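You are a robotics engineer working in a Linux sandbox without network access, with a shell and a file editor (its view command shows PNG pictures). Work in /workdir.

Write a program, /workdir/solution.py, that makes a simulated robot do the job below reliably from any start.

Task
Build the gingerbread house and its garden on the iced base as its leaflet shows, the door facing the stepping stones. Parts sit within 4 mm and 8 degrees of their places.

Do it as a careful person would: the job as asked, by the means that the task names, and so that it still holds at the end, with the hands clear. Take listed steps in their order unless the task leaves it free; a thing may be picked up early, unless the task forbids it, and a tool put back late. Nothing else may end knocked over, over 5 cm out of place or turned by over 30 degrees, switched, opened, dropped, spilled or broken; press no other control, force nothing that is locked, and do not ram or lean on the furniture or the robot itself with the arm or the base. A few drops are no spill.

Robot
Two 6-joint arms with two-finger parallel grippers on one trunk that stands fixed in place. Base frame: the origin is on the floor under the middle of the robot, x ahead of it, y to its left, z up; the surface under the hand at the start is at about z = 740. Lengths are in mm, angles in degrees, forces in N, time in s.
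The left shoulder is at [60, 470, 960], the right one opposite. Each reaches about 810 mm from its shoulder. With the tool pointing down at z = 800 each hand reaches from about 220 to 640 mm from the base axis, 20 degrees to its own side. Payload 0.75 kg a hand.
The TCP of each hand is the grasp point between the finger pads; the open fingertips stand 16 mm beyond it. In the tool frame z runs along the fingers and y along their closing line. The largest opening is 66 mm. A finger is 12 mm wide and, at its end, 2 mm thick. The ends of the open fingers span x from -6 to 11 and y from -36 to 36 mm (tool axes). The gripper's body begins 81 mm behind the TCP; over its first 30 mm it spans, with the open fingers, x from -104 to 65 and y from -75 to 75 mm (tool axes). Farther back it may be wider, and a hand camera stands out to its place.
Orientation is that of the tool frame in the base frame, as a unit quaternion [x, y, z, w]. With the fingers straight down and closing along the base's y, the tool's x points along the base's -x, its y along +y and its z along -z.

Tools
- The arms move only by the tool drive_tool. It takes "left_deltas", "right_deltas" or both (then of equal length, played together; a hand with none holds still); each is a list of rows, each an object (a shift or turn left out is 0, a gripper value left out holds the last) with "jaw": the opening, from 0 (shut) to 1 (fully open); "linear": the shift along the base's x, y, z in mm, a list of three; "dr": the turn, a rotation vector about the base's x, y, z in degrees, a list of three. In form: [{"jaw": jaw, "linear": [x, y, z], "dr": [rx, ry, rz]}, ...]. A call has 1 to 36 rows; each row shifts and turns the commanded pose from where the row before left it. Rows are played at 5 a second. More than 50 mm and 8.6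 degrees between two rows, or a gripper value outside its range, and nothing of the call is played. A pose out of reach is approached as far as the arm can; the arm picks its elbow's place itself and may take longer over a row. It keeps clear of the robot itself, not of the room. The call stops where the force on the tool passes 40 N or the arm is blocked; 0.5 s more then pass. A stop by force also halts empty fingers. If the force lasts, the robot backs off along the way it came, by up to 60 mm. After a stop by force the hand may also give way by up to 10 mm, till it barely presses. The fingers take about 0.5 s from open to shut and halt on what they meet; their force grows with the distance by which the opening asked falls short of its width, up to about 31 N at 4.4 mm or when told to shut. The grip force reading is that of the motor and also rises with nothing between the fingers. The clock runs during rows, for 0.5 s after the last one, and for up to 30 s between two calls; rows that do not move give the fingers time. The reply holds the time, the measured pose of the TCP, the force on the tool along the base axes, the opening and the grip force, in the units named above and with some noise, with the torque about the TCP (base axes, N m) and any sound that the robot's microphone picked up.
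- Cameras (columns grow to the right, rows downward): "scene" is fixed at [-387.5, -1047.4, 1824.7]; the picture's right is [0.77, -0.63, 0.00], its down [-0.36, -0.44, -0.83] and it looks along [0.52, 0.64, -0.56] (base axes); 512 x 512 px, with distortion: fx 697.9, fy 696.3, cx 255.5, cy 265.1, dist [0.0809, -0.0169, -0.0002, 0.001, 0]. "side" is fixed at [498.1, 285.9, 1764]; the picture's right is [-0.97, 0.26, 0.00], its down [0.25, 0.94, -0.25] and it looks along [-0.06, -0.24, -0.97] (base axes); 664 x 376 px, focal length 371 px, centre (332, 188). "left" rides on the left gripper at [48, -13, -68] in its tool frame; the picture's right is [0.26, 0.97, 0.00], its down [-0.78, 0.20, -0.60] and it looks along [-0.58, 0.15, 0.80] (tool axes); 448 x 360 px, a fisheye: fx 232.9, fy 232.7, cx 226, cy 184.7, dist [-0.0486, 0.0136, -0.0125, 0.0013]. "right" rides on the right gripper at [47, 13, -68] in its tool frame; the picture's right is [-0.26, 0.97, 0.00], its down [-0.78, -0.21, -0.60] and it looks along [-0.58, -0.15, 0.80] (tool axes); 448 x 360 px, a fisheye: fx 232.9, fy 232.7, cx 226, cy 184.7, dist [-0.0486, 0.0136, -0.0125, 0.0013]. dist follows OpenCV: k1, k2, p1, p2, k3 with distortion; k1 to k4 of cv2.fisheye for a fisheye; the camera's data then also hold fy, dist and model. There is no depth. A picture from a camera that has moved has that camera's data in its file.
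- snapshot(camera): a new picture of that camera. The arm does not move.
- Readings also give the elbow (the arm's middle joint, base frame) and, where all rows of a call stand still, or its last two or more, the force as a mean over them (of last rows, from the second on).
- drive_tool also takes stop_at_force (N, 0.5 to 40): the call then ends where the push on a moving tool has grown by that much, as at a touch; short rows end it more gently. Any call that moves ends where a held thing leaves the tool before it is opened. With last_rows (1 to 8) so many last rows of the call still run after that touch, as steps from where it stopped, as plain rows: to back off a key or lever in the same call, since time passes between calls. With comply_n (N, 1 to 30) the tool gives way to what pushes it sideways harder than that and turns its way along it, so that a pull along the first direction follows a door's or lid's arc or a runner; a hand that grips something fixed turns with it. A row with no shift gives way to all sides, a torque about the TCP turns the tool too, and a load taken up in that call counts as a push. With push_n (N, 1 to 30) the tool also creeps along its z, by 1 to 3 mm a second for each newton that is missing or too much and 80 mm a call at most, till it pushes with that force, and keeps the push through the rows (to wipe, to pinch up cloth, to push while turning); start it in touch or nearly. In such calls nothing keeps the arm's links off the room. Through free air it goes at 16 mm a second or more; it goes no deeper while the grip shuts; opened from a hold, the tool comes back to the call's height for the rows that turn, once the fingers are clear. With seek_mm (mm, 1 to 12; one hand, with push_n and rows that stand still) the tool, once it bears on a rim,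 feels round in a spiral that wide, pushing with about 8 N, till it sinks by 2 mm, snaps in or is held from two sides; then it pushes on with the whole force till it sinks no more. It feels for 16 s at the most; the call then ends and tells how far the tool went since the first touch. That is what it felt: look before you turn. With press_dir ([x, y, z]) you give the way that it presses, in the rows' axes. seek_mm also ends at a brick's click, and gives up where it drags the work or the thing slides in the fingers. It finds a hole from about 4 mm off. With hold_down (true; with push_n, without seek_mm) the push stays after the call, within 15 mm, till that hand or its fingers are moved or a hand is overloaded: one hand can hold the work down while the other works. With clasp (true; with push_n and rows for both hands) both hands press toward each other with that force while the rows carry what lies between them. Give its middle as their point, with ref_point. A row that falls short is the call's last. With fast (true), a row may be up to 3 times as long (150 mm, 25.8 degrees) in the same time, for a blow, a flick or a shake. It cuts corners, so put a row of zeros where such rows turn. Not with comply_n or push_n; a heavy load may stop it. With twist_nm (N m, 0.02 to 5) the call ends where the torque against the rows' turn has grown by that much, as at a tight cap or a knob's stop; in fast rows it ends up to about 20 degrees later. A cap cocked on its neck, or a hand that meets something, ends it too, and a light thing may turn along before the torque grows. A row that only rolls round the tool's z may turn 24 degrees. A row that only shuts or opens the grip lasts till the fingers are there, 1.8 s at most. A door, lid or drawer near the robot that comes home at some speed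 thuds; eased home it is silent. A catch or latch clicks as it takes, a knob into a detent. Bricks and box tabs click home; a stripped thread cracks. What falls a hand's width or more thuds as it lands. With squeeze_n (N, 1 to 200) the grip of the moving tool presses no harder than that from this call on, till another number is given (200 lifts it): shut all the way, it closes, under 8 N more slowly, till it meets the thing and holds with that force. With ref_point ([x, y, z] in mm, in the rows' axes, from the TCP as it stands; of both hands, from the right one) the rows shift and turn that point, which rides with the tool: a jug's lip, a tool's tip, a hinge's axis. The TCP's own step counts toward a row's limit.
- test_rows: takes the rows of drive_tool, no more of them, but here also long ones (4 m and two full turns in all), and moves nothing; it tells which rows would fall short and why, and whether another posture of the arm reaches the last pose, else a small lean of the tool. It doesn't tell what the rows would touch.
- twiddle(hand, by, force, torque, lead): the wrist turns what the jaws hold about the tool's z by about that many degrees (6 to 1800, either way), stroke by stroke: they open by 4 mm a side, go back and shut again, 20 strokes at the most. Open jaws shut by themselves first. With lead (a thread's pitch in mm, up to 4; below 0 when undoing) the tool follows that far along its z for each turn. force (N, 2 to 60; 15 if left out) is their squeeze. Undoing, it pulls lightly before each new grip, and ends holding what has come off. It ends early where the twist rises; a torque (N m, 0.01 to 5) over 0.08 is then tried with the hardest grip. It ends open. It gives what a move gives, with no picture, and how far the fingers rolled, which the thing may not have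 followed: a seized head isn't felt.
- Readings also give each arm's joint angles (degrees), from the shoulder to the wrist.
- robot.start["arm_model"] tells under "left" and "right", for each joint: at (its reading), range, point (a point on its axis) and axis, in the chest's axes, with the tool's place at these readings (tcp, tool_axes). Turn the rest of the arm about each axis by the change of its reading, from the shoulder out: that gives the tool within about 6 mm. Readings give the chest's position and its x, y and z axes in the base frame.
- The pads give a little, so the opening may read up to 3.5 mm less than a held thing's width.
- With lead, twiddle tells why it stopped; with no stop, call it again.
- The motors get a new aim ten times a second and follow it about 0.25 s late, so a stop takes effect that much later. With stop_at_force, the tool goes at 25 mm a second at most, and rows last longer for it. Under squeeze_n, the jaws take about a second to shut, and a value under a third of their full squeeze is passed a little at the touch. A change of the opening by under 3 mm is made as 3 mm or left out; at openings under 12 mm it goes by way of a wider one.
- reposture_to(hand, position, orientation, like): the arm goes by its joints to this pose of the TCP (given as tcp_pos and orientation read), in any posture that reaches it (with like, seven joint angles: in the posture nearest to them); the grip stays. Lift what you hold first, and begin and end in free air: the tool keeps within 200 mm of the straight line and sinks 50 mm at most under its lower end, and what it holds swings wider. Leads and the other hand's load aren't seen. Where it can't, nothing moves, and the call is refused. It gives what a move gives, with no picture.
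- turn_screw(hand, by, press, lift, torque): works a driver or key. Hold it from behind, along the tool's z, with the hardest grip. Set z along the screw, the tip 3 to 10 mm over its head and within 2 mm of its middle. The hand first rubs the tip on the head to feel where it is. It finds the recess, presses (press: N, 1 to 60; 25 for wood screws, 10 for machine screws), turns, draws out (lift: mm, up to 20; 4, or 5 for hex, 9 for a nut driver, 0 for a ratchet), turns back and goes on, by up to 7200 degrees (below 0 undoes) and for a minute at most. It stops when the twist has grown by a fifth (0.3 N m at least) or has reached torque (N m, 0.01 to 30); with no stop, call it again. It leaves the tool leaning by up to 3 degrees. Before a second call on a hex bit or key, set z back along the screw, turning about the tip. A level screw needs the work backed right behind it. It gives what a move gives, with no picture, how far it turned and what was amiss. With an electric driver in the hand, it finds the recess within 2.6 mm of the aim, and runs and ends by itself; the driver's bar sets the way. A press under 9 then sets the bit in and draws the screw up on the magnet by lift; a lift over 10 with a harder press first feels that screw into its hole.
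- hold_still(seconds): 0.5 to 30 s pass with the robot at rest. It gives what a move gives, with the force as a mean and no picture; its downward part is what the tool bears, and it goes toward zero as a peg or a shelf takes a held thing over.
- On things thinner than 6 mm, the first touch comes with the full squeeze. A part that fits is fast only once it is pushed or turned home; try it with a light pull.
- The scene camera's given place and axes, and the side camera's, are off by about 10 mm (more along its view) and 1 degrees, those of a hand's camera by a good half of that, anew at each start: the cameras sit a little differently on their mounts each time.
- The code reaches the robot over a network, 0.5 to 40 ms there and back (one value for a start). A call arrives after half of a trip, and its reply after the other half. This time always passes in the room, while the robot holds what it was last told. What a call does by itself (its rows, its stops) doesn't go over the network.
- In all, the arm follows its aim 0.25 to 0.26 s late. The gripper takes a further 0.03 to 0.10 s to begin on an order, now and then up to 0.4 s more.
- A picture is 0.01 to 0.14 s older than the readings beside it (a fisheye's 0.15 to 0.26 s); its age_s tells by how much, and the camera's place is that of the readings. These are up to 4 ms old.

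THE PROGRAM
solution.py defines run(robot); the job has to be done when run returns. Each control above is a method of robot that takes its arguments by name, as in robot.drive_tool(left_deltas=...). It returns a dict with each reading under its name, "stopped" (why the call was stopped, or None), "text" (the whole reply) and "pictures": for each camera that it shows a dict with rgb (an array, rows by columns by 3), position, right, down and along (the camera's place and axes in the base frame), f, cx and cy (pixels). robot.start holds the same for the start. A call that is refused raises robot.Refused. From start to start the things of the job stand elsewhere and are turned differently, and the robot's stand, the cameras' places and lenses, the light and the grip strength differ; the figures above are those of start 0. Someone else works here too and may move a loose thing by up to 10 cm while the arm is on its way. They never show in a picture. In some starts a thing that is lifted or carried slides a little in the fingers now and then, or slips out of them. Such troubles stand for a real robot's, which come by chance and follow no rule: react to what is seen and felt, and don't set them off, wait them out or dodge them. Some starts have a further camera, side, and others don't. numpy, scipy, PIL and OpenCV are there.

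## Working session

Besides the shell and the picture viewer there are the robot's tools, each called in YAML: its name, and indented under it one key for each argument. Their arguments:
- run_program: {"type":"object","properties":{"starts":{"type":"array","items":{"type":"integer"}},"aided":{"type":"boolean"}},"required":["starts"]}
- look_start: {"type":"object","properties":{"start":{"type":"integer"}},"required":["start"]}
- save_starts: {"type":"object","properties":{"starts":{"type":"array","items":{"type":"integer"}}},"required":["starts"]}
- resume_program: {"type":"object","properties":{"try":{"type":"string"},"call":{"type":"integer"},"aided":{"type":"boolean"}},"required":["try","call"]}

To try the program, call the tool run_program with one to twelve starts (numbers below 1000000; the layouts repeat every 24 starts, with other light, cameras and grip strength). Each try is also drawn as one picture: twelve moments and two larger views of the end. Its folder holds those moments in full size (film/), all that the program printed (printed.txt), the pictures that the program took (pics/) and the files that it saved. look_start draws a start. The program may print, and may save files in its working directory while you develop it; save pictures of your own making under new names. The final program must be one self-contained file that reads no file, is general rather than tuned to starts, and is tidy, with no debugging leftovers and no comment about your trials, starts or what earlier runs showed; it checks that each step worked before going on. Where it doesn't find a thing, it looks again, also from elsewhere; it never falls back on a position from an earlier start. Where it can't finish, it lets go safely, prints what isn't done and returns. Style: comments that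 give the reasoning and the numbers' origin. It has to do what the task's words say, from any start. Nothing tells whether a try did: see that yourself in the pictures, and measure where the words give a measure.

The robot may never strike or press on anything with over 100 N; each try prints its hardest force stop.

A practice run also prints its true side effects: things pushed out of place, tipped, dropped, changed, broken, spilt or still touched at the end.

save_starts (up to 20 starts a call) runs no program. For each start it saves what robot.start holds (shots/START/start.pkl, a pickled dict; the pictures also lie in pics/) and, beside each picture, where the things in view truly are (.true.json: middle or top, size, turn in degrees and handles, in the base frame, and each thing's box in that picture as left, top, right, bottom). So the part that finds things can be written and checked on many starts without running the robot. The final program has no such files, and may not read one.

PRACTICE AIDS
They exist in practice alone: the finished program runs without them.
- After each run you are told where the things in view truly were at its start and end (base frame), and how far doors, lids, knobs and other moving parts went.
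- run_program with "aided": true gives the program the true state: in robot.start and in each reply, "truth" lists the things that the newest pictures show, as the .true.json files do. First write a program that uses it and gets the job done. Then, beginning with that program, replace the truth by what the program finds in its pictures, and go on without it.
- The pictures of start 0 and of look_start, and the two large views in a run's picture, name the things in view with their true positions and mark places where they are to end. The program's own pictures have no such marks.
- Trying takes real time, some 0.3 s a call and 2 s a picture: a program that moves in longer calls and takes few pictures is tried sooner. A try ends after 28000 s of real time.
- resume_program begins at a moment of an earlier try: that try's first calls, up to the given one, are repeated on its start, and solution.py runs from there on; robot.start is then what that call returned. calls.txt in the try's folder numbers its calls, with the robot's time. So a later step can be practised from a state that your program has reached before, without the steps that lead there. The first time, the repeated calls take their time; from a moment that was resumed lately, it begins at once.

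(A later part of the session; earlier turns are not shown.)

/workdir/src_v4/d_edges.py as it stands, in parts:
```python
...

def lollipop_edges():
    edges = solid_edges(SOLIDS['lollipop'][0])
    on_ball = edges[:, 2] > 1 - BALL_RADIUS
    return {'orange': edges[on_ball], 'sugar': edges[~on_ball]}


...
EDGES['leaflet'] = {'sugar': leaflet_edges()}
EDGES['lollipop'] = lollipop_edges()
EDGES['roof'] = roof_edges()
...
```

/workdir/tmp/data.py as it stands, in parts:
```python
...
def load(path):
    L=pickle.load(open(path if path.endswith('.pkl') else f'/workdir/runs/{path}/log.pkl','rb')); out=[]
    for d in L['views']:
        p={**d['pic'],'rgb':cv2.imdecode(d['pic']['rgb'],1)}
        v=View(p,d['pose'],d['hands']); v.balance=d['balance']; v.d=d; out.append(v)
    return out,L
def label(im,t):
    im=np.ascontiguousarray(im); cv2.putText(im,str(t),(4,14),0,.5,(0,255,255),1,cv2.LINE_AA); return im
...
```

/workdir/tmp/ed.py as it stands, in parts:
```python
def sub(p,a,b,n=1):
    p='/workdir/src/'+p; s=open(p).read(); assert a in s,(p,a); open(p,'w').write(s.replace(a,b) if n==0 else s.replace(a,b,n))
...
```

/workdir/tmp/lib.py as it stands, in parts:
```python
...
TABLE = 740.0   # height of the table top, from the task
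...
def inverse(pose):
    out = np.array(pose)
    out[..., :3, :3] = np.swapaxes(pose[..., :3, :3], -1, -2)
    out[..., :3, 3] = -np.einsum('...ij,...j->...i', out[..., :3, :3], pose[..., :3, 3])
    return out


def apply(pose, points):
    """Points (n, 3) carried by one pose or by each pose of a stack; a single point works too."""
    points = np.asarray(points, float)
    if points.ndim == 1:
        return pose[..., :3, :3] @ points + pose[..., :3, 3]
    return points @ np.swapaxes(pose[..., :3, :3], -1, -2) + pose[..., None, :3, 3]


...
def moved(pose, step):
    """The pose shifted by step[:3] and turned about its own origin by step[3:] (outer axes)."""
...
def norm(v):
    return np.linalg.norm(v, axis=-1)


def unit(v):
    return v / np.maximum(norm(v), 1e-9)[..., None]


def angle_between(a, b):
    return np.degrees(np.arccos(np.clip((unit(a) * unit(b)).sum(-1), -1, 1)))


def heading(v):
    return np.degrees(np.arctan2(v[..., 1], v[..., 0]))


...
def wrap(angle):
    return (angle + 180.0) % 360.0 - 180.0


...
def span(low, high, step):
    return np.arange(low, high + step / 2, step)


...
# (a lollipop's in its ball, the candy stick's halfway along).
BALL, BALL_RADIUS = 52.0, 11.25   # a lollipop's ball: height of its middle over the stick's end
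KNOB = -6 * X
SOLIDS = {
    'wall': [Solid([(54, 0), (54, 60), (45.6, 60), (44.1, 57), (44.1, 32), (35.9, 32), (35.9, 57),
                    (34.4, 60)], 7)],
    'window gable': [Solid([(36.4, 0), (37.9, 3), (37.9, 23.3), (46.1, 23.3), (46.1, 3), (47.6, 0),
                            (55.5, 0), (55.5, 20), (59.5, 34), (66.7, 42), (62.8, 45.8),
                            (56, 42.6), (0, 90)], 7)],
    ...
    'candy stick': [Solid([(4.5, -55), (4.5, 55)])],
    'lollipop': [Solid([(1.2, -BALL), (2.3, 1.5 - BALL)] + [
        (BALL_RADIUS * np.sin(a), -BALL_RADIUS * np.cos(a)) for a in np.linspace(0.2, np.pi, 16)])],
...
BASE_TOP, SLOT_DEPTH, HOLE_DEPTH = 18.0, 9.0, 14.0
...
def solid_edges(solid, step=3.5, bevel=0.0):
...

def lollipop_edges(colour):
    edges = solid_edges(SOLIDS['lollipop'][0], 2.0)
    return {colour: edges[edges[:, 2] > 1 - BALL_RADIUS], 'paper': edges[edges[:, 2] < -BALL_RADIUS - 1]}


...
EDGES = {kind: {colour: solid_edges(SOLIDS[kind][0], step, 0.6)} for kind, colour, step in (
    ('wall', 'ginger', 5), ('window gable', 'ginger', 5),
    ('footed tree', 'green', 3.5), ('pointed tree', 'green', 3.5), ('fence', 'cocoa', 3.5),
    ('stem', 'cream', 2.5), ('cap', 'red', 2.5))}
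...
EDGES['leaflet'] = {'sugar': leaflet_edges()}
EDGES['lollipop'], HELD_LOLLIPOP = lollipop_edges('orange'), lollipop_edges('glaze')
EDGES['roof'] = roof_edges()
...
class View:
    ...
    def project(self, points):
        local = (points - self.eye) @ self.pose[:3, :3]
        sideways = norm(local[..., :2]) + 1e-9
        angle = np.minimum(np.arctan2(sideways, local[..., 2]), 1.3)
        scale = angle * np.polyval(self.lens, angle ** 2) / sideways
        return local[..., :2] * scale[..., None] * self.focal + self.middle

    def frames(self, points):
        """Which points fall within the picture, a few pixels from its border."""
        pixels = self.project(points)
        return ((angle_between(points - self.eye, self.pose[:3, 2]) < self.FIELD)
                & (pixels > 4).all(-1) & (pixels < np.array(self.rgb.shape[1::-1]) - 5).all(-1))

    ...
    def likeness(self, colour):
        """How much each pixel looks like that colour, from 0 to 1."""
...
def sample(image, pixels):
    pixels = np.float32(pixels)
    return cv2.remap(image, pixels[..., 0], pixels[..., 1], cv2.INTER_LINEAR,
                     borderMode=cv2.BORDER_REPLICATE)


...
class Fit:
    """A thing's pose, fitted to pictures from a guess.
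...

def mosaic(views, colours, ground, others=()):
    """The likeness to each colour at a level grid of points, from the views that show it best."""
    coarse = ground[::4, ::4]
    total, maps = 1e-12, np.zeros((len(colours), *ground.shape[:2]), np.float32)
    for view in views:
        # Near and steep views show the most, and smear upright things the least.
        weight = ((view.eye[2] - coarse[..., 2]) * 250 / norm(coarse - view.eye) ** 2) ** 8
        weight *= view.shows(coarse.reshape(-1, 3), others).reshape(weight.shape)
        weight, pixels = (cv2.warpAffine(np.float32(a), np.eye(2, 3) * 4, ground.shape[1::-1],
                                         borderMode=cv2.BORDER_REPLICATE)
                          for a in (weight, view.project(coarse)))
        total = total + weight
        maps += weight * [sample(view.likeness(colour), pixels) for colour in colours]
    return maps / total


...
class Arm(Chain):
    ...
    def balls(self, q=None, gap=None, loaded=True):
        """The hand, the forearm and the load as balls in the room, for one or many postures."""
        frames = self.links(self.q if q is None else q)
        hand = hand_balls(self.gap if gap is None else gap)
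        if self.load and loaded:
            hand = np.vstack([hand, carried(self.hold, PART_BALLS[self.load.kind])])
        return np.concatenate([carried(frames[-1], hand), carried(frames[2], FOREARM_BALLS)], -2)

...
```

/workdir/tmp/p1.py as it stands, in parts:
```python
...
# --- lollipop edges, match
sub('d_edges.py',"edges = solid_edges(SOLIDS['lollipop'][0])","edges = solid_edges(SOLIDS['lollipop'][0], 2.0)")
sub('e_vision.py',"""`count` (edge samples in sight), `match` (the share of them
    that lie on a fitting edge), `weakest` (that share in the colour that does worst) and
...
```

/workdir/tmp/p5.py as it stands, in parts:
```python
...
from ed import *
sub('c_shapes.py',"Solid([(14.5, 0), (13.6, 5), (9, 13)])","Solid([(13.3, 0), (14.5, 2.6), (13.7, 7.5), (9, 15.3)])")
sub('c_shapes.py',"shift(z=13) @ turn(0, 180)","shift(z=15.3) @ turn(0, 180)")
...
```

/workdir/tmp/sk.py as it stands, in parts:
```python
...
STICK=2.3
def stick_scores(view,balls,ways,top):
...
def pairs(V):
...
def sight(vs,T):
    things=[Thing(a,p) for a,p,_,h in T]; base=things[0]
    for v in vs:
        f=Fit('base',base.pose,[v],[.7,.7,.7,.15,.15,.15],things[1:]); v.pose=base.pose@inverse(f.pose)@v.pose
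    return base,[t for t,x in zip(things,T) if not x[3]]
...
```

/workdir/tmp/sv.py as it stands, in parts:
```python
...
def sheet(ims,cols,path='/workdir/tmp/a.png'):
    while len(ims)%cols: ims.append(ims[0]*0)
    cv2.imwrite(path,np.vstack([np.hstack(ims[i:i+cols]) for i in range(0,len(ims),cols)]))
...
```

View /workdir/tmp/a.png

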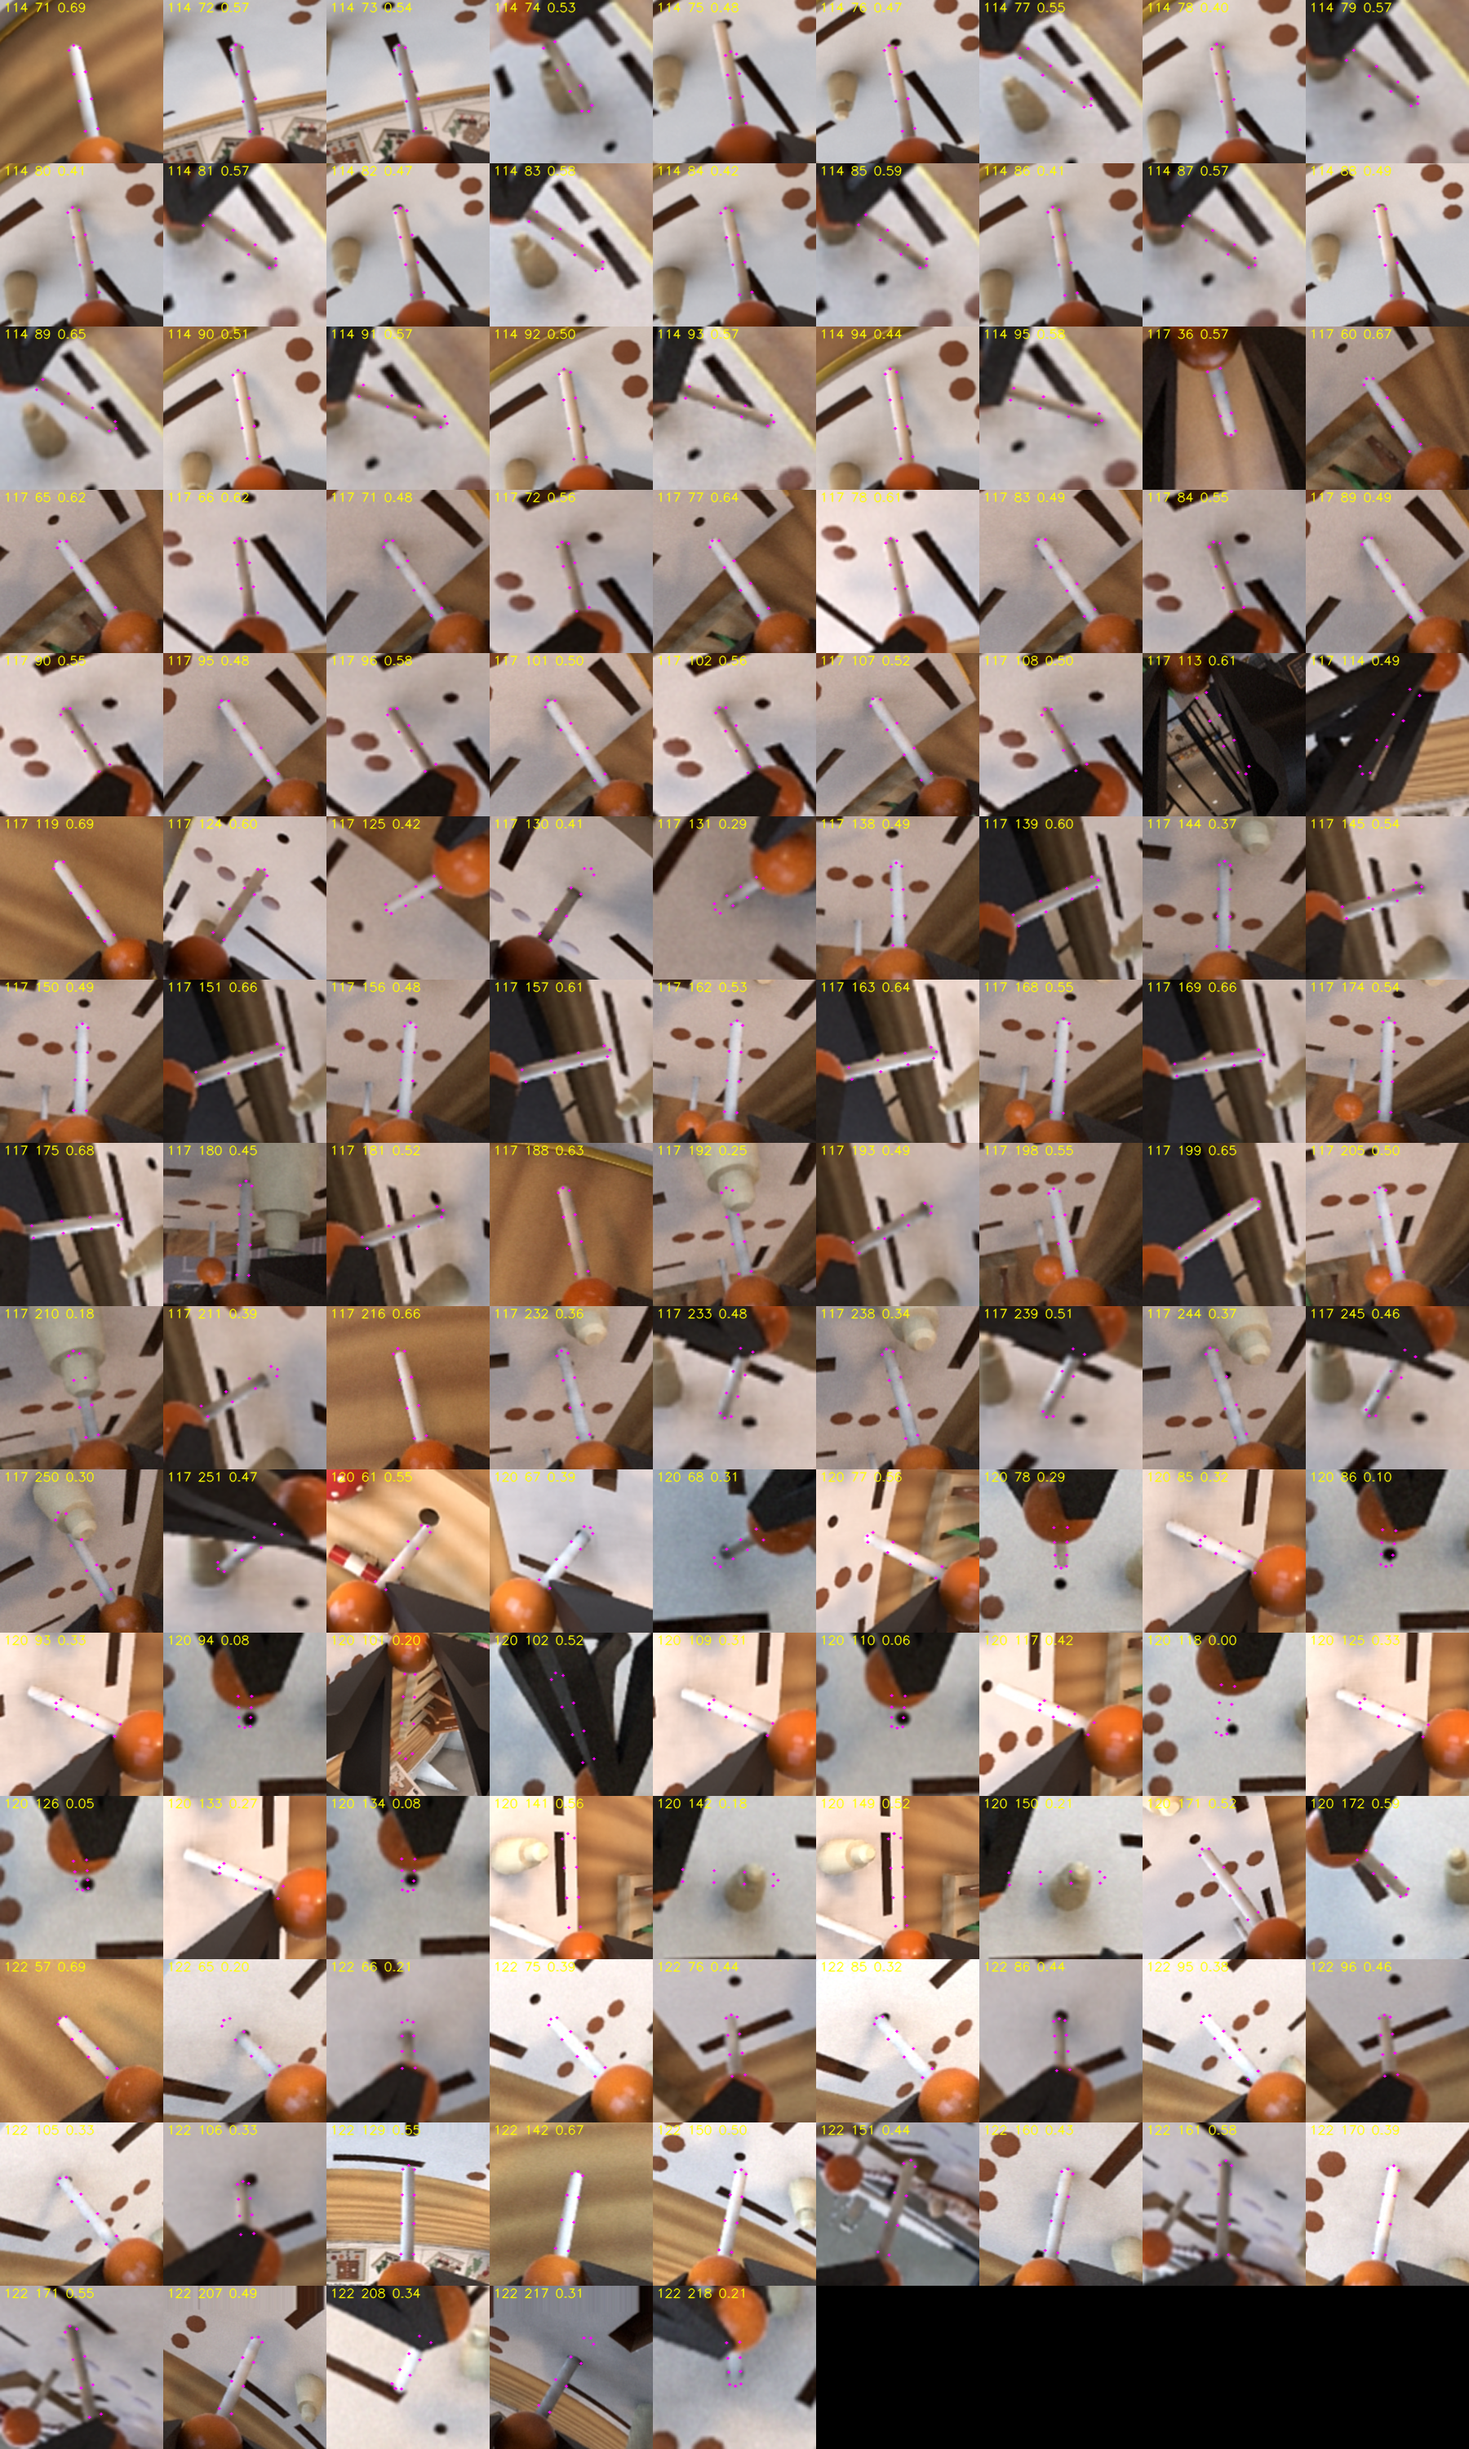

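```bash
cd /workdir/tmp; python3 - <<'E'
from ed import *
sub('d_edges.py',"""def lollipop_edges(colour):
    edges = solid_edges(SOLIDS['lollipop'][0], 2.0)
    return {colour: edges[edges[:, 2] > 1 - BALL_RADIUS], 'paper': edges[edges[:, 2] < -BALL_RADIUS - 1]}
""","""def lollipop_edges():
    edges = solid_edges(SOLIDS['lollipop'][0], 2.0)
    return {'orange': edges[edges[:, 2] > 1 - BALL_RADIUS],
            'paper': edges[edges[:, 2] < -BALL_RADIUS - 1]}
""")
sub('d_edges.py',"EDGES['lollipop'], HELD_LOLLIPOP = lollipop_edges('orange'), lollipop_edges('glaze')","EDGES['lollipop'] = lollipop_edges()")
sub('c_shapes.py',"BALL, BALL_RADIUS = 52.0, 11.25   # a lollipop's ball: height of its middle over the stick's end","BALL = 52.0   # from the middle of a lollipop's ball to the end of its stick\nBALL_RADIUS, STICK_RADIUS = 11.25, 2.3")
sub('c_shapes.py',"(2.3, 1.5 - BALL)]","(STICK_RADIUS, 1.5 - BALL)]")
sub('e_vision.py',"""def mosaic(views""",'''def stick_scores(view, balls, ways):
    """How well a view shows a stick that runs from each ball that way: a pale band with an edge on
    either side, which stops at the stick's end or where it enters the icing.
    """
    length = np.minimum((balls[:, 2:] - TABLE - BASE_TOP) / np.maximum(-ways[:, 2:], 0.01), BALL)
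    ticks = np.hstack([14 + (length - 16) * np.linspace(0, 1, 19), length + span(3, 9, 2)])
    points = balls[:, None] + ticks[..., None] * ways[:, None]
    middle = view.project(points)
    out = view.project(points + STICK_RADIUS * unit(np.cross(ways[:, None], points - view.eye))) - middle
    logs, product = np.log(cv2.GaussianBlur(view.rgb, (0, 0), 0.6) + 20), 1.0
    for side in (out, -out):
        contrast = norm(sample(logs, middle + side + unit(side)) - sample(logs, middle + side - unit(side)))
        product = product * contrast / (contrast + C0)
    band = np.sqrt(product) * np.minimum(2 * sample(view.likeness('paper'), middle), 1) - CH
    return (band * view.frames(points)) @ np.r_[np.ones(19), np.full(4, -1.5)] / 19


C0, CH = 0.12, 0.2


def find_stick(views, pose):
    """A lollipop's pose from a guess that is good for its ball, and how well each view shows it."""
    random, first = np.random.default_rng(0), -pose[:3, 2]
    ways = unit(first + random.normal(size=(3000, 3)) * random.uniform(0.05, 0.45, (3000, 1)))
    shifts = np.zeros_like(ways)
    for spread in (0.05, 0.025, 0.012, 0.006, 0):
        scores = np.array([stick_scores(view, pose[:3, 3] + shifts, ways) for view in views])
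        best = np.argsort(0.01 * norm(shifts) ** 2 + 0.003 * angle_between(ways, first)
                          - scores.sum(0))[:16]
        # The best stay, and others are drawn near them: turned about the ball or about the end.
        picks, changes = np.r_[best, random.choice(best, 500)], random.normal(size=(2, 516, 3))
        about_ball, about_end = changes * spread * (np.arange(516) >= 16)[:, None]
        shifts, ways = shifts[picks] + 15 * about_end, unit(ways[picks] + about_ball - 0.37 * about_end)
    swing = unit(np.cross(first, ways[0])) * angle_between(first, ways[0])
    return moved(pose, np.r_[shifts[0], swing]), scores[:, best[0]]


def mosaic(views''')
E
cd ..; python3 build.py; cd tmp; cat > sk2.py <<'E'
from sk import load,pairs,sight,tile,np,cv2,sys,time
from lib import *
import lib,glob,re,pickle,os
def inhole(run):
    "view numbers of the last two stages before a SEATED lollipop"
    out=[];last=[]
    for l in open(f'../runs/{run}/note.txt'):
        m=re.match(r'\[ *\d+ +\d+ +(\d+)\]',l)
        if 'lower ' in l: last=[]
        if 'gauge v2' in l and 'AT' in l: last.append(int(m[1])-2)
        if 'verify' in l:
            if ' SEATED lollipop' in l: out+=last
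            last=[]
    return out
if not os.path.exists('SK.pkl'):
  D=[]
  for run in sorted(os.path.basename(p) for p in glob.glob('../runs/032_*')):
    ids=inhole(run)
    if not ids: continue
    V,L=load(run)
    for i,vs,T,pose,tool in pairs(V):
        if i in ids and len(vs)==2:
            base,others=sight(vs,T)
            f=Fit('lollipop',pose,vs[:1],[1.5,1,1.5,.01,.01,.01],others,moved(tool,(pose-tool)[:3,3]),{'glaze':EDGES['lollipop']['orange']})
            for v in vs: v.maps={}; v.d=None
            D.append((run[-3:],i,vs,base.pose,f.pose))
  pickle.dump(D,open('SK.pkl','wb'))
D=pickle.load(open('SK.pkl','rb'))
for C0,CH in eval(sys.argv[1]):
    lib.C0,lib.CH=C0,CH; E=[]
    for run,i,vs,base,pose in D:
        P,sc=find_stick(vs,pose); Q=inverse(base)@P; w=-Q[:3,2]; at=Q[:3,3]+w*(18-Q[2,3])/w[2]
        e=min((at[:2]-[x,-52] for x in(-85,2)),key=norm); E.append(e)
        if len(sys.argv)>2: print(run,i,sc,e,'z %.1f'%(Q[2,3]-56),'elev %.0f'%(90-angle_between(vs[1].eye-P[:3,3],Z)),'az %.0f'%wrap(heading(vs[1].eye-P[:3,3])-heading(vs[0].eye-P[:3,3])),'d %.0f'%norm(vs[1].eye-P[:3,3]))
    E=norm(np.array(E)); print(C0,CH,len(E),np.percentile(E,[25,50,75,90,100]))
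E
python3 sk2.py "[(.12,.2)]" v; python3 sk2.py "[(.06,.3),(.25,.12),(.5,.07)]"
```

```text
Traceback (most recent call last):
  File "/workdir/tmp/sk2.py", line 1, in <module>
    from sk import load,pairs,sight,tile,np,cv2,sys,time
  File "/workdir/tmp/sk.py", line 46, in <module>
    BALLE={'glaze':HELD_LOLLIPOP['glaze']}
                   ^^^^^^^^^^^^^
NameError: name 'HELD_LOLLIPOP' is not defined
Traceback (most recent call last):
  File "/workdir/tmp/sk2.py", line 1, in <module>
    from sk import load,pairs,sight,tile,np,cv2,sys,time
  File "/workdir/tmp/sk.py", line 46, in <module>
    BALLE={'glaze':HELD_LOLLIPOP['glaze']}
                   ^^^^^^^^^^^^^
NameError: name 'HELD_LOLLIPOP' is not defined
```

```bash
cd /workdir/tmp; sed -i "s/HELD_LOLLIPOP\['glaze'\]/EDGES['lollipop']['orange']/" sk.py; python3 sk2.py "[(.12,.2)]" v; python3 sk2.py "[(.06,.3),(.25,.12),(.5,.07)]"
```

```text
Traceback (most recent call last):
  File "/workdir/tmp/sk2.py", line 21, in <module>
    for i,vs,T,pose,tool in pairs(V):
                            ~~~~~^^^
  File "/workdir/tmp/sk.py", line 34, in pairs
    T=v.d['things']; held=[t for t in T if t[0]=='lollipop' and t[3]]
      ~~~^^^^^^^^^^
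TypeError: 'NoneType' object is not subscriptable
Traceback (most recent call last):
  File "/workdir/tmp/sk2.py", line 21, in <module>
    for i,vs,T,pose,tool in pairs(V):
                            ~~~~~^^^
  File "/workdir/tmp/sk.py", line 34, in pairs
    T=v.d['things']; held=[t for t in T if t[0]=='lollipop' and t[3]]
      ~~~^^^^^^^^^^
TypeError: 'NoneType' object is not subscriptable
```

```bash
cd /workdir/tmp; sed -i "s/in pairs(V):$/in list(pairs(V)):/" sk2.py; python3 sk2.py "[(.12,.2)]" v; python3 sk2.py "[(.06,.3),(.25,.12),(.5,.07)]"
```

```text
112 130 [0.44 0.42] [0.23 0.72] z 9.5 elev 35 az 83 d 160
112 132 [0.38 0.44] [0.3 0.4] z 4.9 elev 36 az 84 d 163
112 134 [0.39 0.46] [-0.06  0.83] z -0.7 elev 38 az 84 d 165
112 178 [0.34 0.36] [9.4  0.49] z 11.1 elev 52 az -121 d 157
112 204 [0.35 0.5 ] [-0.77  0.77] z 8.6 elev 36 az -100 d 161
112 206 [0.37 0.5 ] [-0.08 -1.09] z 5.3 elev 37 az -100 d 162
112 208 [0.41 0.48] [-0.99 -0.04] z -1.0 elev 39 az -99 d 166
113 80 [0.51 0.34] [-1.87  0.43] z 11.7 elev 52 az -88 d 205
113 82 [0.46 0.32] [ 0.23 -0.23] z 5.3 elev 53 az -88 d 210
113 84 [0.46 0.29] [-1.46 -0.27] z -1.1 elev 54 az -88 d 215
113 102 [0.38 0.01] [-1.43 -3.64] z 10.4 elev 69 az 170 d 203
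113 104 [0.42 0.01] [-1.34 -4.62] z 5.2 elev 69 az 170 d 208
113 106 [ 0.45 -0.03] [-1.25 -3.44] z -2.2 elev 69 az 171 d 216
114 57 [0.63 0.5 ] [0.26 0.02] z 8.9 elev 36 az 81 d 161
114 59 [0.65 0.54] [0.1  0.11] z 3.1 elev 38 az 81 d 164
114 61 [0.65 0.46] [-0.09  0.06] z 0.5 elev 38 az 81 d 166
114 127 [0.54 0.62] [-2.89 -1.93] z 7.8 elev 22 az -27 d 278
114 129 [0.52 0.62] [-0.59 -0.35] z 4.8 elev 23 az -26 d 279
114 131 [0.53 0.58] [-2.29 -1.95] z -1.4 elev 24 az -26 d 281
116 101 [0.36 0.27] [-0.95  0.22] z 8.1 elev 52 az 98 d 158
116 103 [0.37 0.34] [0.74 0.22] z 4.2 elev 53 az 99 d 162
116 105 [0.4  0.28] [-0.7   0.82] z -1.2 elev 54 az 100 d 165
116 204 [0.47 0.32] [-0.01 -0.92] z 13.8 elev 36 az -114 d 210
117 126 [0.59 0.44] [0.31 0.84] z 9.8 elev 51 az 146 d 154
117 128 [0.64 0.39] [ 0.14 -0.73] z 5.5 elev 52 az 145 d 158
117 130 [0.65 0.48] [-0.13  0.5 ] z -1.7 elev 53 az 146 d 164
117 208 [0.28 0.53] [-0.89 -0.01] z 12.5 elev 19 az 114 d 163
117 210 [0.23 0.5 ] [-1.13 -0.14] z 4.8 elev 22 az 115 d 165
117 212 [0.21 0.48] [-5.03  6.68] z 0.9 elev 23 az 114 d 165
119 63 [0.6 0.5] [-2.38  0.25] z 10.3 elev 20 az -110 d 164
119 65 [0.63 0.49] [-0.39 -0.13] z 5.9 elev 21 az -110 d 167
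119 67 [0.66 0.45] [0.02 0.04] z -0.7 elev 23 az -110 d 169
119 77 [0.42 0.54] [-0.09  0.29] z 9.0 elev 37 az 109 d 211
119 79 [0.41 0.52] [-1.08  0.22] z 6.0 elev 38 az 109 d 213
119 81 [0.42 0.52] [-0.18  0.28] z 0.0 elev 39 az 108 d 217
120 65 [0.44 0.42] [-1.51 -1.94] z 11.4 elev 52 az 144 d 154
120 67 [0.46 0.44] [-1.45 -2.13] z 3.3 elev 53 az 145 d 161
120 69 [0.42 0.38] [-2.49 -3.1 ] z -1.5 elev 55 az 145 d 164
120 145 [0.29 0.1 ] [-4.44 -3.6 ] z 8.5 elev 69 az -150 d 156
120 147 [0.26 0.1 ] [-4.87 -5.32] z 5.5 elev 69 az -149 d 159
120 149 [ 0.3  -0.05] [-1.33 -4.17] z 2.4 elev 70 az -146 d 161
121 101 [0.61 0.49] [-0.5   0.16] z 9.5 elev 20 az 119 d 165
121 103 [0.62 0.43] [0.57 0.56] z 3.2 elev 22 az 118 d 167
121 105 [0.62 0.36] [-0.96  0.62] z -0.7 elev 23 az 118 d 168
121 119 [0.51 0.55] [-0.75 -1.52] z 8.9 elev 36 az 118 d 161
121 121 [0.51 0.51] [ 0.42 -1.58] z 4.8 elev 37 az 118 d 164
121 123 [0.47 0.52] [-0.41 -2.01] z -0.9 elev 39 az 118 d 166
122 132 [0.54 0.54] [0.2 0.2] z 10.7 elev 34 az -104 d 159
122 134 [0.5  0.49] [ 0.35 -0.11] z 5.6 elev 36 az -103 d 162
122 136 [0.52 0.48] [-0.84  0.61] z -0.7 elev 37 az -103 d 166
122 213 [0.45 0.38] [-0.21  0.83] z 9.5 elev 51 az 114 d 157
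122 215 [0.46 0.34] [0.22 1.15] z 6.6 elev 52 az 116 d 159
122 217 [0.46 0.29] [-0.83  0.46] z 0.4 elev 53 az 115 d 163
123 55 [0.52 0.38] [-0.88 -2.01] z 8.6 elev 52 az 129 d 160
123 57 [0.47 0.37] [-0.75 -2.03] z 5.3 elev 53 az 129 d 162
123 59 [0.5  0.32] [-0.5  -1.99] z -0.9 elev 54 az 129 d 167
123 75 [0.64 0.4 ] [ 1.19 -2.77] z 10.5 elev 36 az 103 d 160
123 77 [0.64 0.42] [ 0.69 -0.23] z 6.4 elev 37 az 103 d 163
123 79 [0.66 0.42] [ 0.89 -0.49] z -1.4 elev 39 az 103 d 168
0.12 0.2 59 [0.73 1.08 2.29 4.05 9.42]
0.06 0.3 59 [0.76 1.19 2.49 4.13 9.43]
0.25 0.12 59 [0.5  0.95 2.07 3.82 9.69]
0.5 0.07 59 [0.52 0.95 2.   3.7  9.63]
```

```bash
cd /workdir/tmp; cat > sk3.py <<'E'
from sk import *
from lib import find_stick
import lib,pickle
lib.C0,lib.CH=.25,.12
D=pickle.load(open('SK.pkl','rb')); ims=[]
for run,i,vs,base,pose in D:
    if '%s:%d'%(run,i) not in sys.argv: continue
    P,sc=find_stick(vs,pose); ball=P[:3,3]; way=-P[:3,2]; print(run,i,sc,(ball-pose[:3,3]).round(1))
    for v in vs:
        C=ball+28*way; r=int(34*233/norm(v.eye-C)); n=440; k=n/(2*r)
        p=v.project(C[None])[0]; im=cv2.resize(cv2.getRectSubPix(bgr(v),(2*r,2*r),(float(p[0]),float(p[1]))),(n,n),interpolation=cv2.INTER_CUBIC)
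        side=unit(np.cross(way,C-v.eye))
        def dots(pts,c):
            for q in v.project(np.array(pts)): cv2.circle(im,tuple(np.int32(((q-p)*k+n/2-.5)*16)),20,c,-1,cv2.LINE_AA,4)
        dots([ball+s*way+j*STICK*side for s in(14,22,30,38,46) for j in(1,-1)],(255,0,255))
        dots(apply(base,EDGES['base']['white'][:,:3]),(0,255,0))
        ims.append(label(im,'%s %d'%(run,i)))
sheet(ims,4)
E
python3 sk3.py 119:63 121:119 123:55 123:75 120:67 113:80
```

```text
113 80 [0.42 0.28] [ 0.2  0.2 -0.2]
119 63 [0.53 0.42] [0.7 0.7 0.8]
120 67 [0.37 0.36] [ 0.4  0.5 -0.6]
121 119 [0.44 0.46] [-0.3  0.9 -0.7]
123 55 [0.44 0.34] [ 0.2  0.3 -1. ]
123 75 [0.57 0.32] [-0.1  0.4  0. ]
```

View /workdir/tmp/a.png

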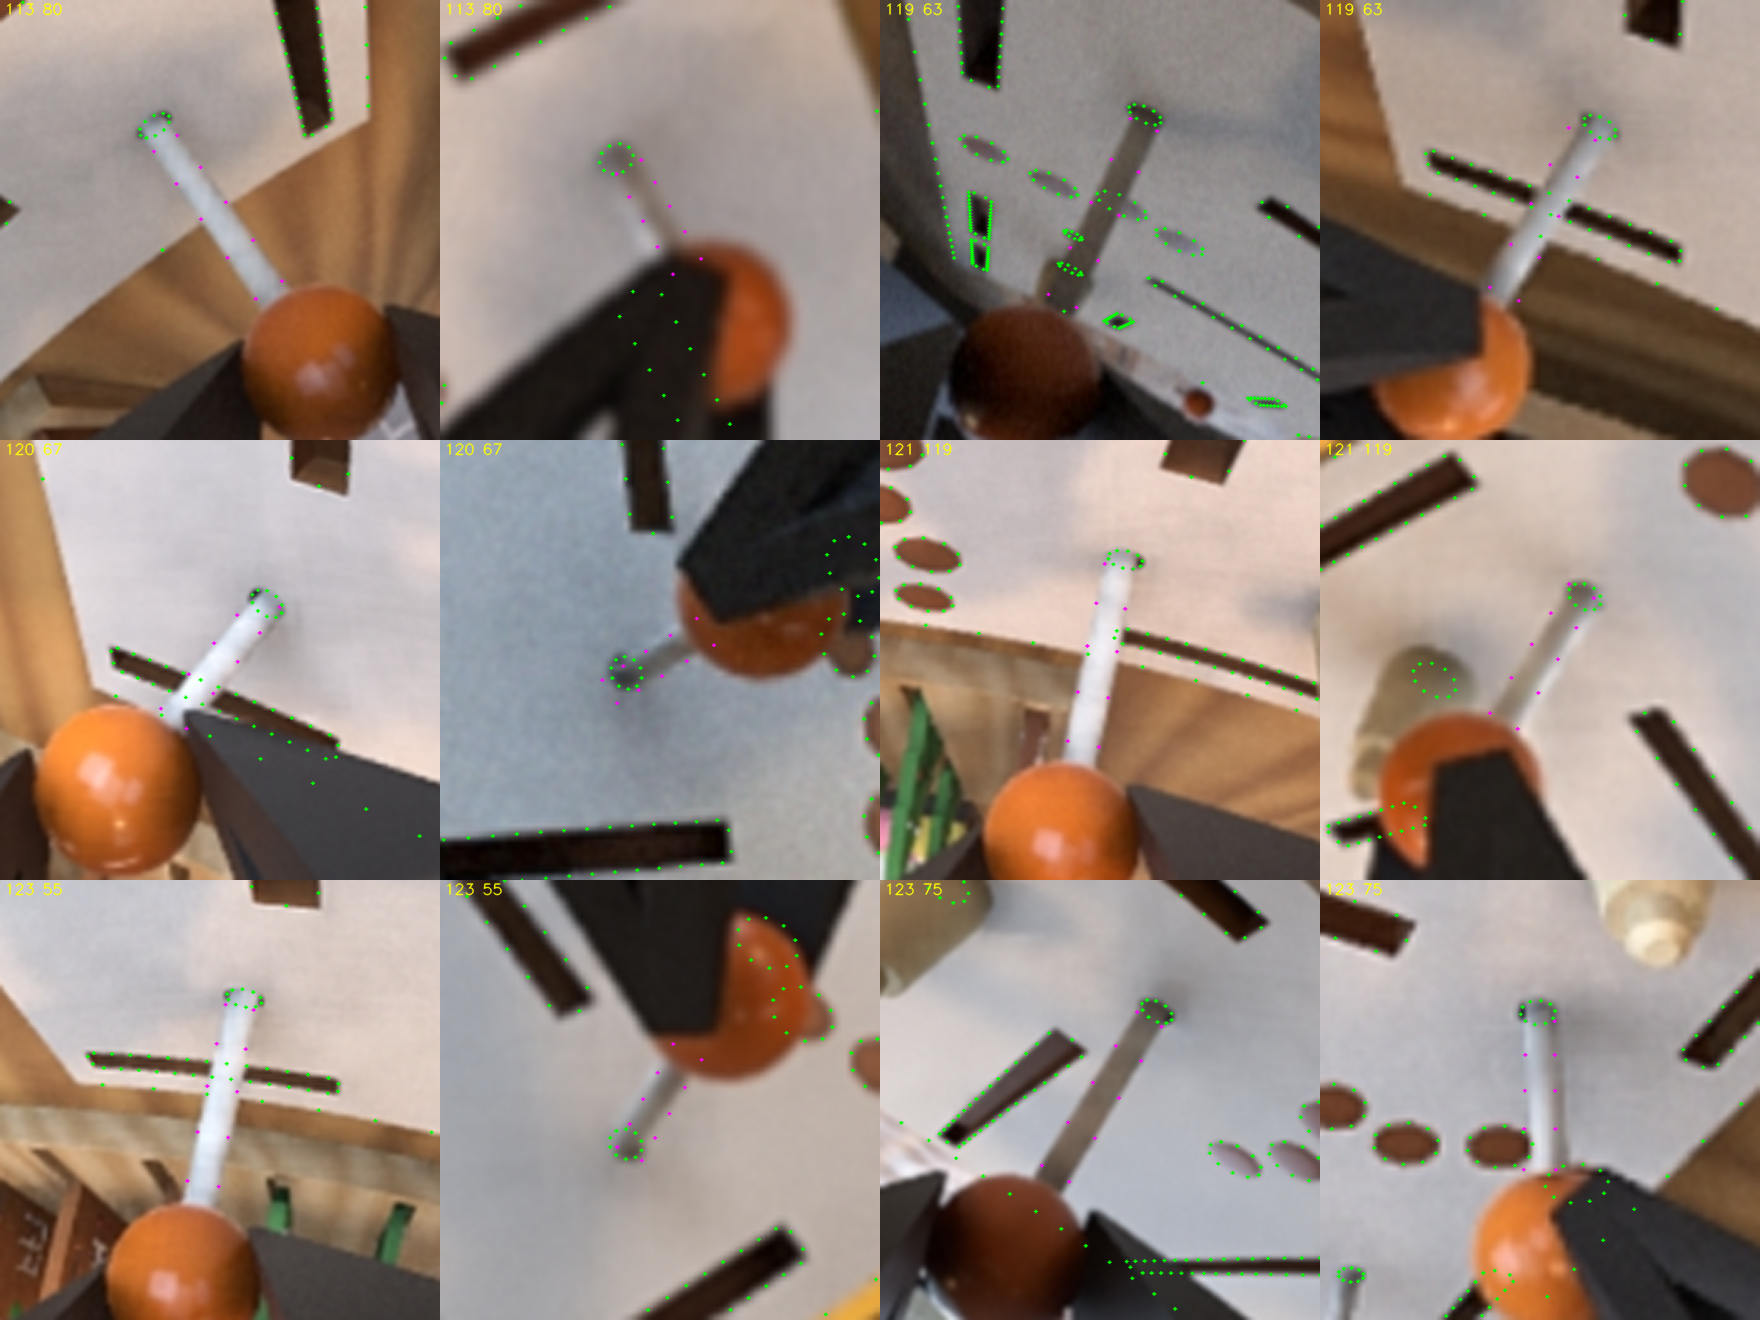

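```bash
cd /workdir/tmp; cat > sk4.py <<'E'
from lib import *
import lib,pickle,sys
D=[d for d in pickle.load(open('SK.pkl','rb')) if (d[0],d[1]) not in (('112',178),('116',204)) and angle_between(d[2][1].eye-d[4][:3,3],Z)>33]
def make(d=1,C0=.25,CH=.12,outp=0,endw=0,lo=2,hi=3,blur=.6,mix=0):
    def stick_scores(view, balls, ways):
        length = np.minimum((balls[:, 2:] - TABLE - BASE_TOP) / np.maximum(-ways[:, 2:], 0.01), BALL)
        ticks = np.hstack([14 + (length - 14-lo) * np.linspace(0, 1, 19), length + hi+span(0, 6, 2)])
        points = balls[:, None] + ticks[..., None] * ways[:, None]
        middle = view.project(points)
        out = view.project(points + STICK_RADIUS * unit(np.cross(ways[:, None], points - view.eye))) - middle
        if blur not in view.maps: view.maps[blur]=np.log(cv2.GaussianBlur(view.rgb, (0, 0), blur) + 20)
        logs=view.maps[blur]; cs=[]; pen=0
        for side in (out, -out):
            o=sample(logs, middle + side + d*unit(side))
            c = norm(o - sample(logs, middle + side - d*unit(side)))/d
            cs.append(c/(c+C0))
            if outp: c=norm(o-sample(logs,middle+side+(d+1.2)*unit(side))); pen=pen+c/(c+C0)/2
        e=np.sqrt(cs[0]*cs[1])*(1-mix)+mix*(cs[0]+cs[1])/2-outp*pen
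        pale=np.minimum(2 * sample(view.likeness('paper'), middle), 1)
        band = e * pale - CH
        sc=(band * view.frames(points)) @ np.r_[np.ones(19), np.full(4, -1.5)] / 19
        if endw:
            end=view.project(balls+(length+1)*ways)[:,None]; u=unit(middle[:,-1:]-middle[:,:1]); c=norm(sample(logs,end+u)-sample(logs,end-u))[:,0]
            sc=sc+endw*c/(c+C0)*pale[:,17]
        return sc
    return stick_scores
for kw in eval(sys.argv[1]):
    lib.stick_scores=make(**kw); E=[];S=[]
    for run,i,vs,base,pose in D:
        P,sc=find_stick(vs,pose); Q=inverse(base)@P; w=-Q[:3,2]; at=Q[:3,3]+w*(18-Q[2,3])/w[2]
        E.append(min((at[:2]-[x,-52] for x in(-85,2)),key=norm)); S.append(sc)
    E=norm(np.array(E)); print(kw,len(E),np.percentile(E,[25,50,75,90,100]),'>1.5: %d'%(E>1.5).sum(),np.percentile(S,[0,10,50],axis=0).T.ravel(),flush=True)
E
export OMP_NUM_THREADS=1; python3 sk4.py "[{},dict(d=.6),dict(d=.6,mix=.5),dict(d=.6,mix=1),dict(d=.7,outp=.5,CH=.05),dict(d=.7,outp=.5,mix=1,CH=.05)]" & python3 sk4.py "[dict(d=.7,lo=1,hi=2),dict(d=.7,endw=.1),dict(d=.7,endw=.1,mix=.5,outp=.3,CH=.08),dict(d=.6,blur=.3),dict(d=.6,C0=.6,CH=.05),dict(d=.6,C0=.6,CH=.05,mix=1)]"; wait
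```

```text
{'d': 0.7, 'lo': 1, 'hi': 2} 51 [0.45606296 0.84301518 1.21083066 2.16459368 3.08321802] >1.5: 12 [0.09134574 0.29945213 0.39429632 0.22097213 0.25832948 0.37470996]
{} 51 [0.4652167  0.88926978 1.21433254 2.16105511 8.35533455] >1.5: 12 [0.1425691  0.26909138 0.40367998 0.22671761 0.25947637 0.36646283]
{'d': 0.7, 'endw': 0.1} 51 [0.48911212 0.97552644 1.41914824 2.42199164 3.21318116] >1.5: 12 [0.11572561 0.26699035 0.45086071 0.24827763 0.34312297 0.43564851]
{'d': 0.6} 51 [0.48829053 0.69460706 1.09491105 2.08833508 3.50655648] >1.5: 10 [0.11520315 0.27931726 0.42431276 0.23249971 0.27440452 0.38307566]
{'d': 0.7, 'endw': 0.1, 'mix': 0.5, 'outp': 0.3, 'CH': 0.08} 51 [0.54747714 0.86452474 1.34992649 2.21444842 2.94967454] >1.5: 12 [0.10061297 0.2844597  0.40213229 0.23640631 0.29820159 0.39966424]
{'d': 0.6, 'mix': 0.5} 51 [0.46869591 0.71116113 1.04119509 2.00058069 3.28197463] >1.5: 10 [0.12432011 0.29146292 0.42649549 0.22901603 0.2751031  0.38558893]
{'d': 0.6, 'blur': 0.3} 51 [0.55318427 0.84341628 1.5504177  1.8935902  3.13238003] >1.5: 14 [0.12375929 0.30728888 0.45345079 0.2439641  0.28533967 0.40582241]
{'d': 0.6, 'mix': 1} 51 [0.5250003  0.68087695 1.18935203 1.96375284 3.48795221] >1.5: 10 [0.13452191 0.29046752 0.42545342 0.22468186 0.27835895 0.37906912]
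{'d': 0.6, 'C0': 0.6, 'CH': 0.05} 51 [0.45459433 0.73140123 1.09854873 2.0528635  3.23232925] >1.5: 9 [0.06596303 0.16850993 0.29627541 0.15762312 0.19596123 0.26169432]
{'d': 0.7, 'outp': 0.5, 'CH': 0.05} 51 [0.44111455 0.79369387 1.21019189 2.2219977  8.28259989] >1.5: 12 [0.13593593 0.24303309 0.32264331 0.20018914 0.25919674 0.34613044]
{'d': 0.6, 'C0': 0.6, 'CH': 0.05, 'mix': 1} 51 [0.60371049 0.82637531 1.77690872 2.44646128 4.43746019] >1.5: 15 [0.05496694 0.17286403 0.29474389 0.15238735 0.20510367 0.27642823]
{'d': 0.7, 'outp': 0.5, 'mix': 1, 'CH': 0.05} 51 [0.46909743 0.84834563 1.17324293 2.10553442 3.75880199] >1.5: 12 [0.10427448 0.24838412 0.3281644  0.20327429 0.25617377 0.35103356]
```

```bash
cd /workdir; ls; ls src tmp | head -100; wc -l src/*; cat build.py
```

```text
build.py
note.txt
pics
runs
shots
solution.py
src
src_v2
src_v3
src_v4
src_v5
start0
tmp
src:
a_maths.py
b_kin.py
c_shapes.py
d_edges.py
e_vision.py
f_arm.py
g_bench.py
h_calibrate.py
i_survey.py
j_grasps.py
k_plan.py
l_handle.py
m_build.py

tmp:
CAL.pkl
D.pkl
RC.pkl
S.pkl
SK.pkl
a.png
a.txt
all.sh
all0.png
all1.png
an6.py
an6b.py
an6c.py
an6d.py
an8.py
an9.py
b.png
b.txt
ba.py
ba2.py
ba3.py
c1.py
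c2.py
c3.py
cal0.py
cam.py
cap.py
cap2.py
chk.py
chk2.py
d1.py
d10.py
d11.py
d2.py
d3.py
d4.py
d5.py
d6.py
d7.py
d8.py
d9.py
data.py
dbg.py
e1.py
e10.py
e11.py
e12.py
e13.py
e14.py
e15.py
e16.py
e17.py
e2.py
e3.py
e4.py
e5.py
e6.py
e7.py
e8.py
e9.py
e9b.py
ed.py
est.py
ev.py
ex.py
f1.txt
f2.txt
f3.py
f4.py
fake.py
fake2.py
fr.py
g1.py
g2.py
gp.py
h1.py
kfit.py
kfit2.py
kin.py
lg.py
lg2.py
lg3.py
lg4.py
lg5.py
   129 src/a_maths.py
    72 src/b_kin.py
   207 src/c_shapes.py
   146 src/d_edges.py
   360 src/e_vision.py
   179 src/f_arm.py
   211 src/g_bench.py
    58 src/h_calibrate.py
   302 src/i_survey.py
    89 src/j_grasps.py
   383 src/k_plan.py
   316 src/l_handle.py
   270 src/m_build.py
  2722 total
import glob,sys
parts=sorted(glob.glob('/workdir/src/*.py'))
src=''.join(open(p).read() for p in parts)
open('/workdir/tmp/lib.py','w').write(src)
if len(sys.argv)>1:
    extra=''.join(open(f).read() for f in sys.argv[1:] if f!='final')
    open('/workdir/solution.py','w').write(src+extra)
```

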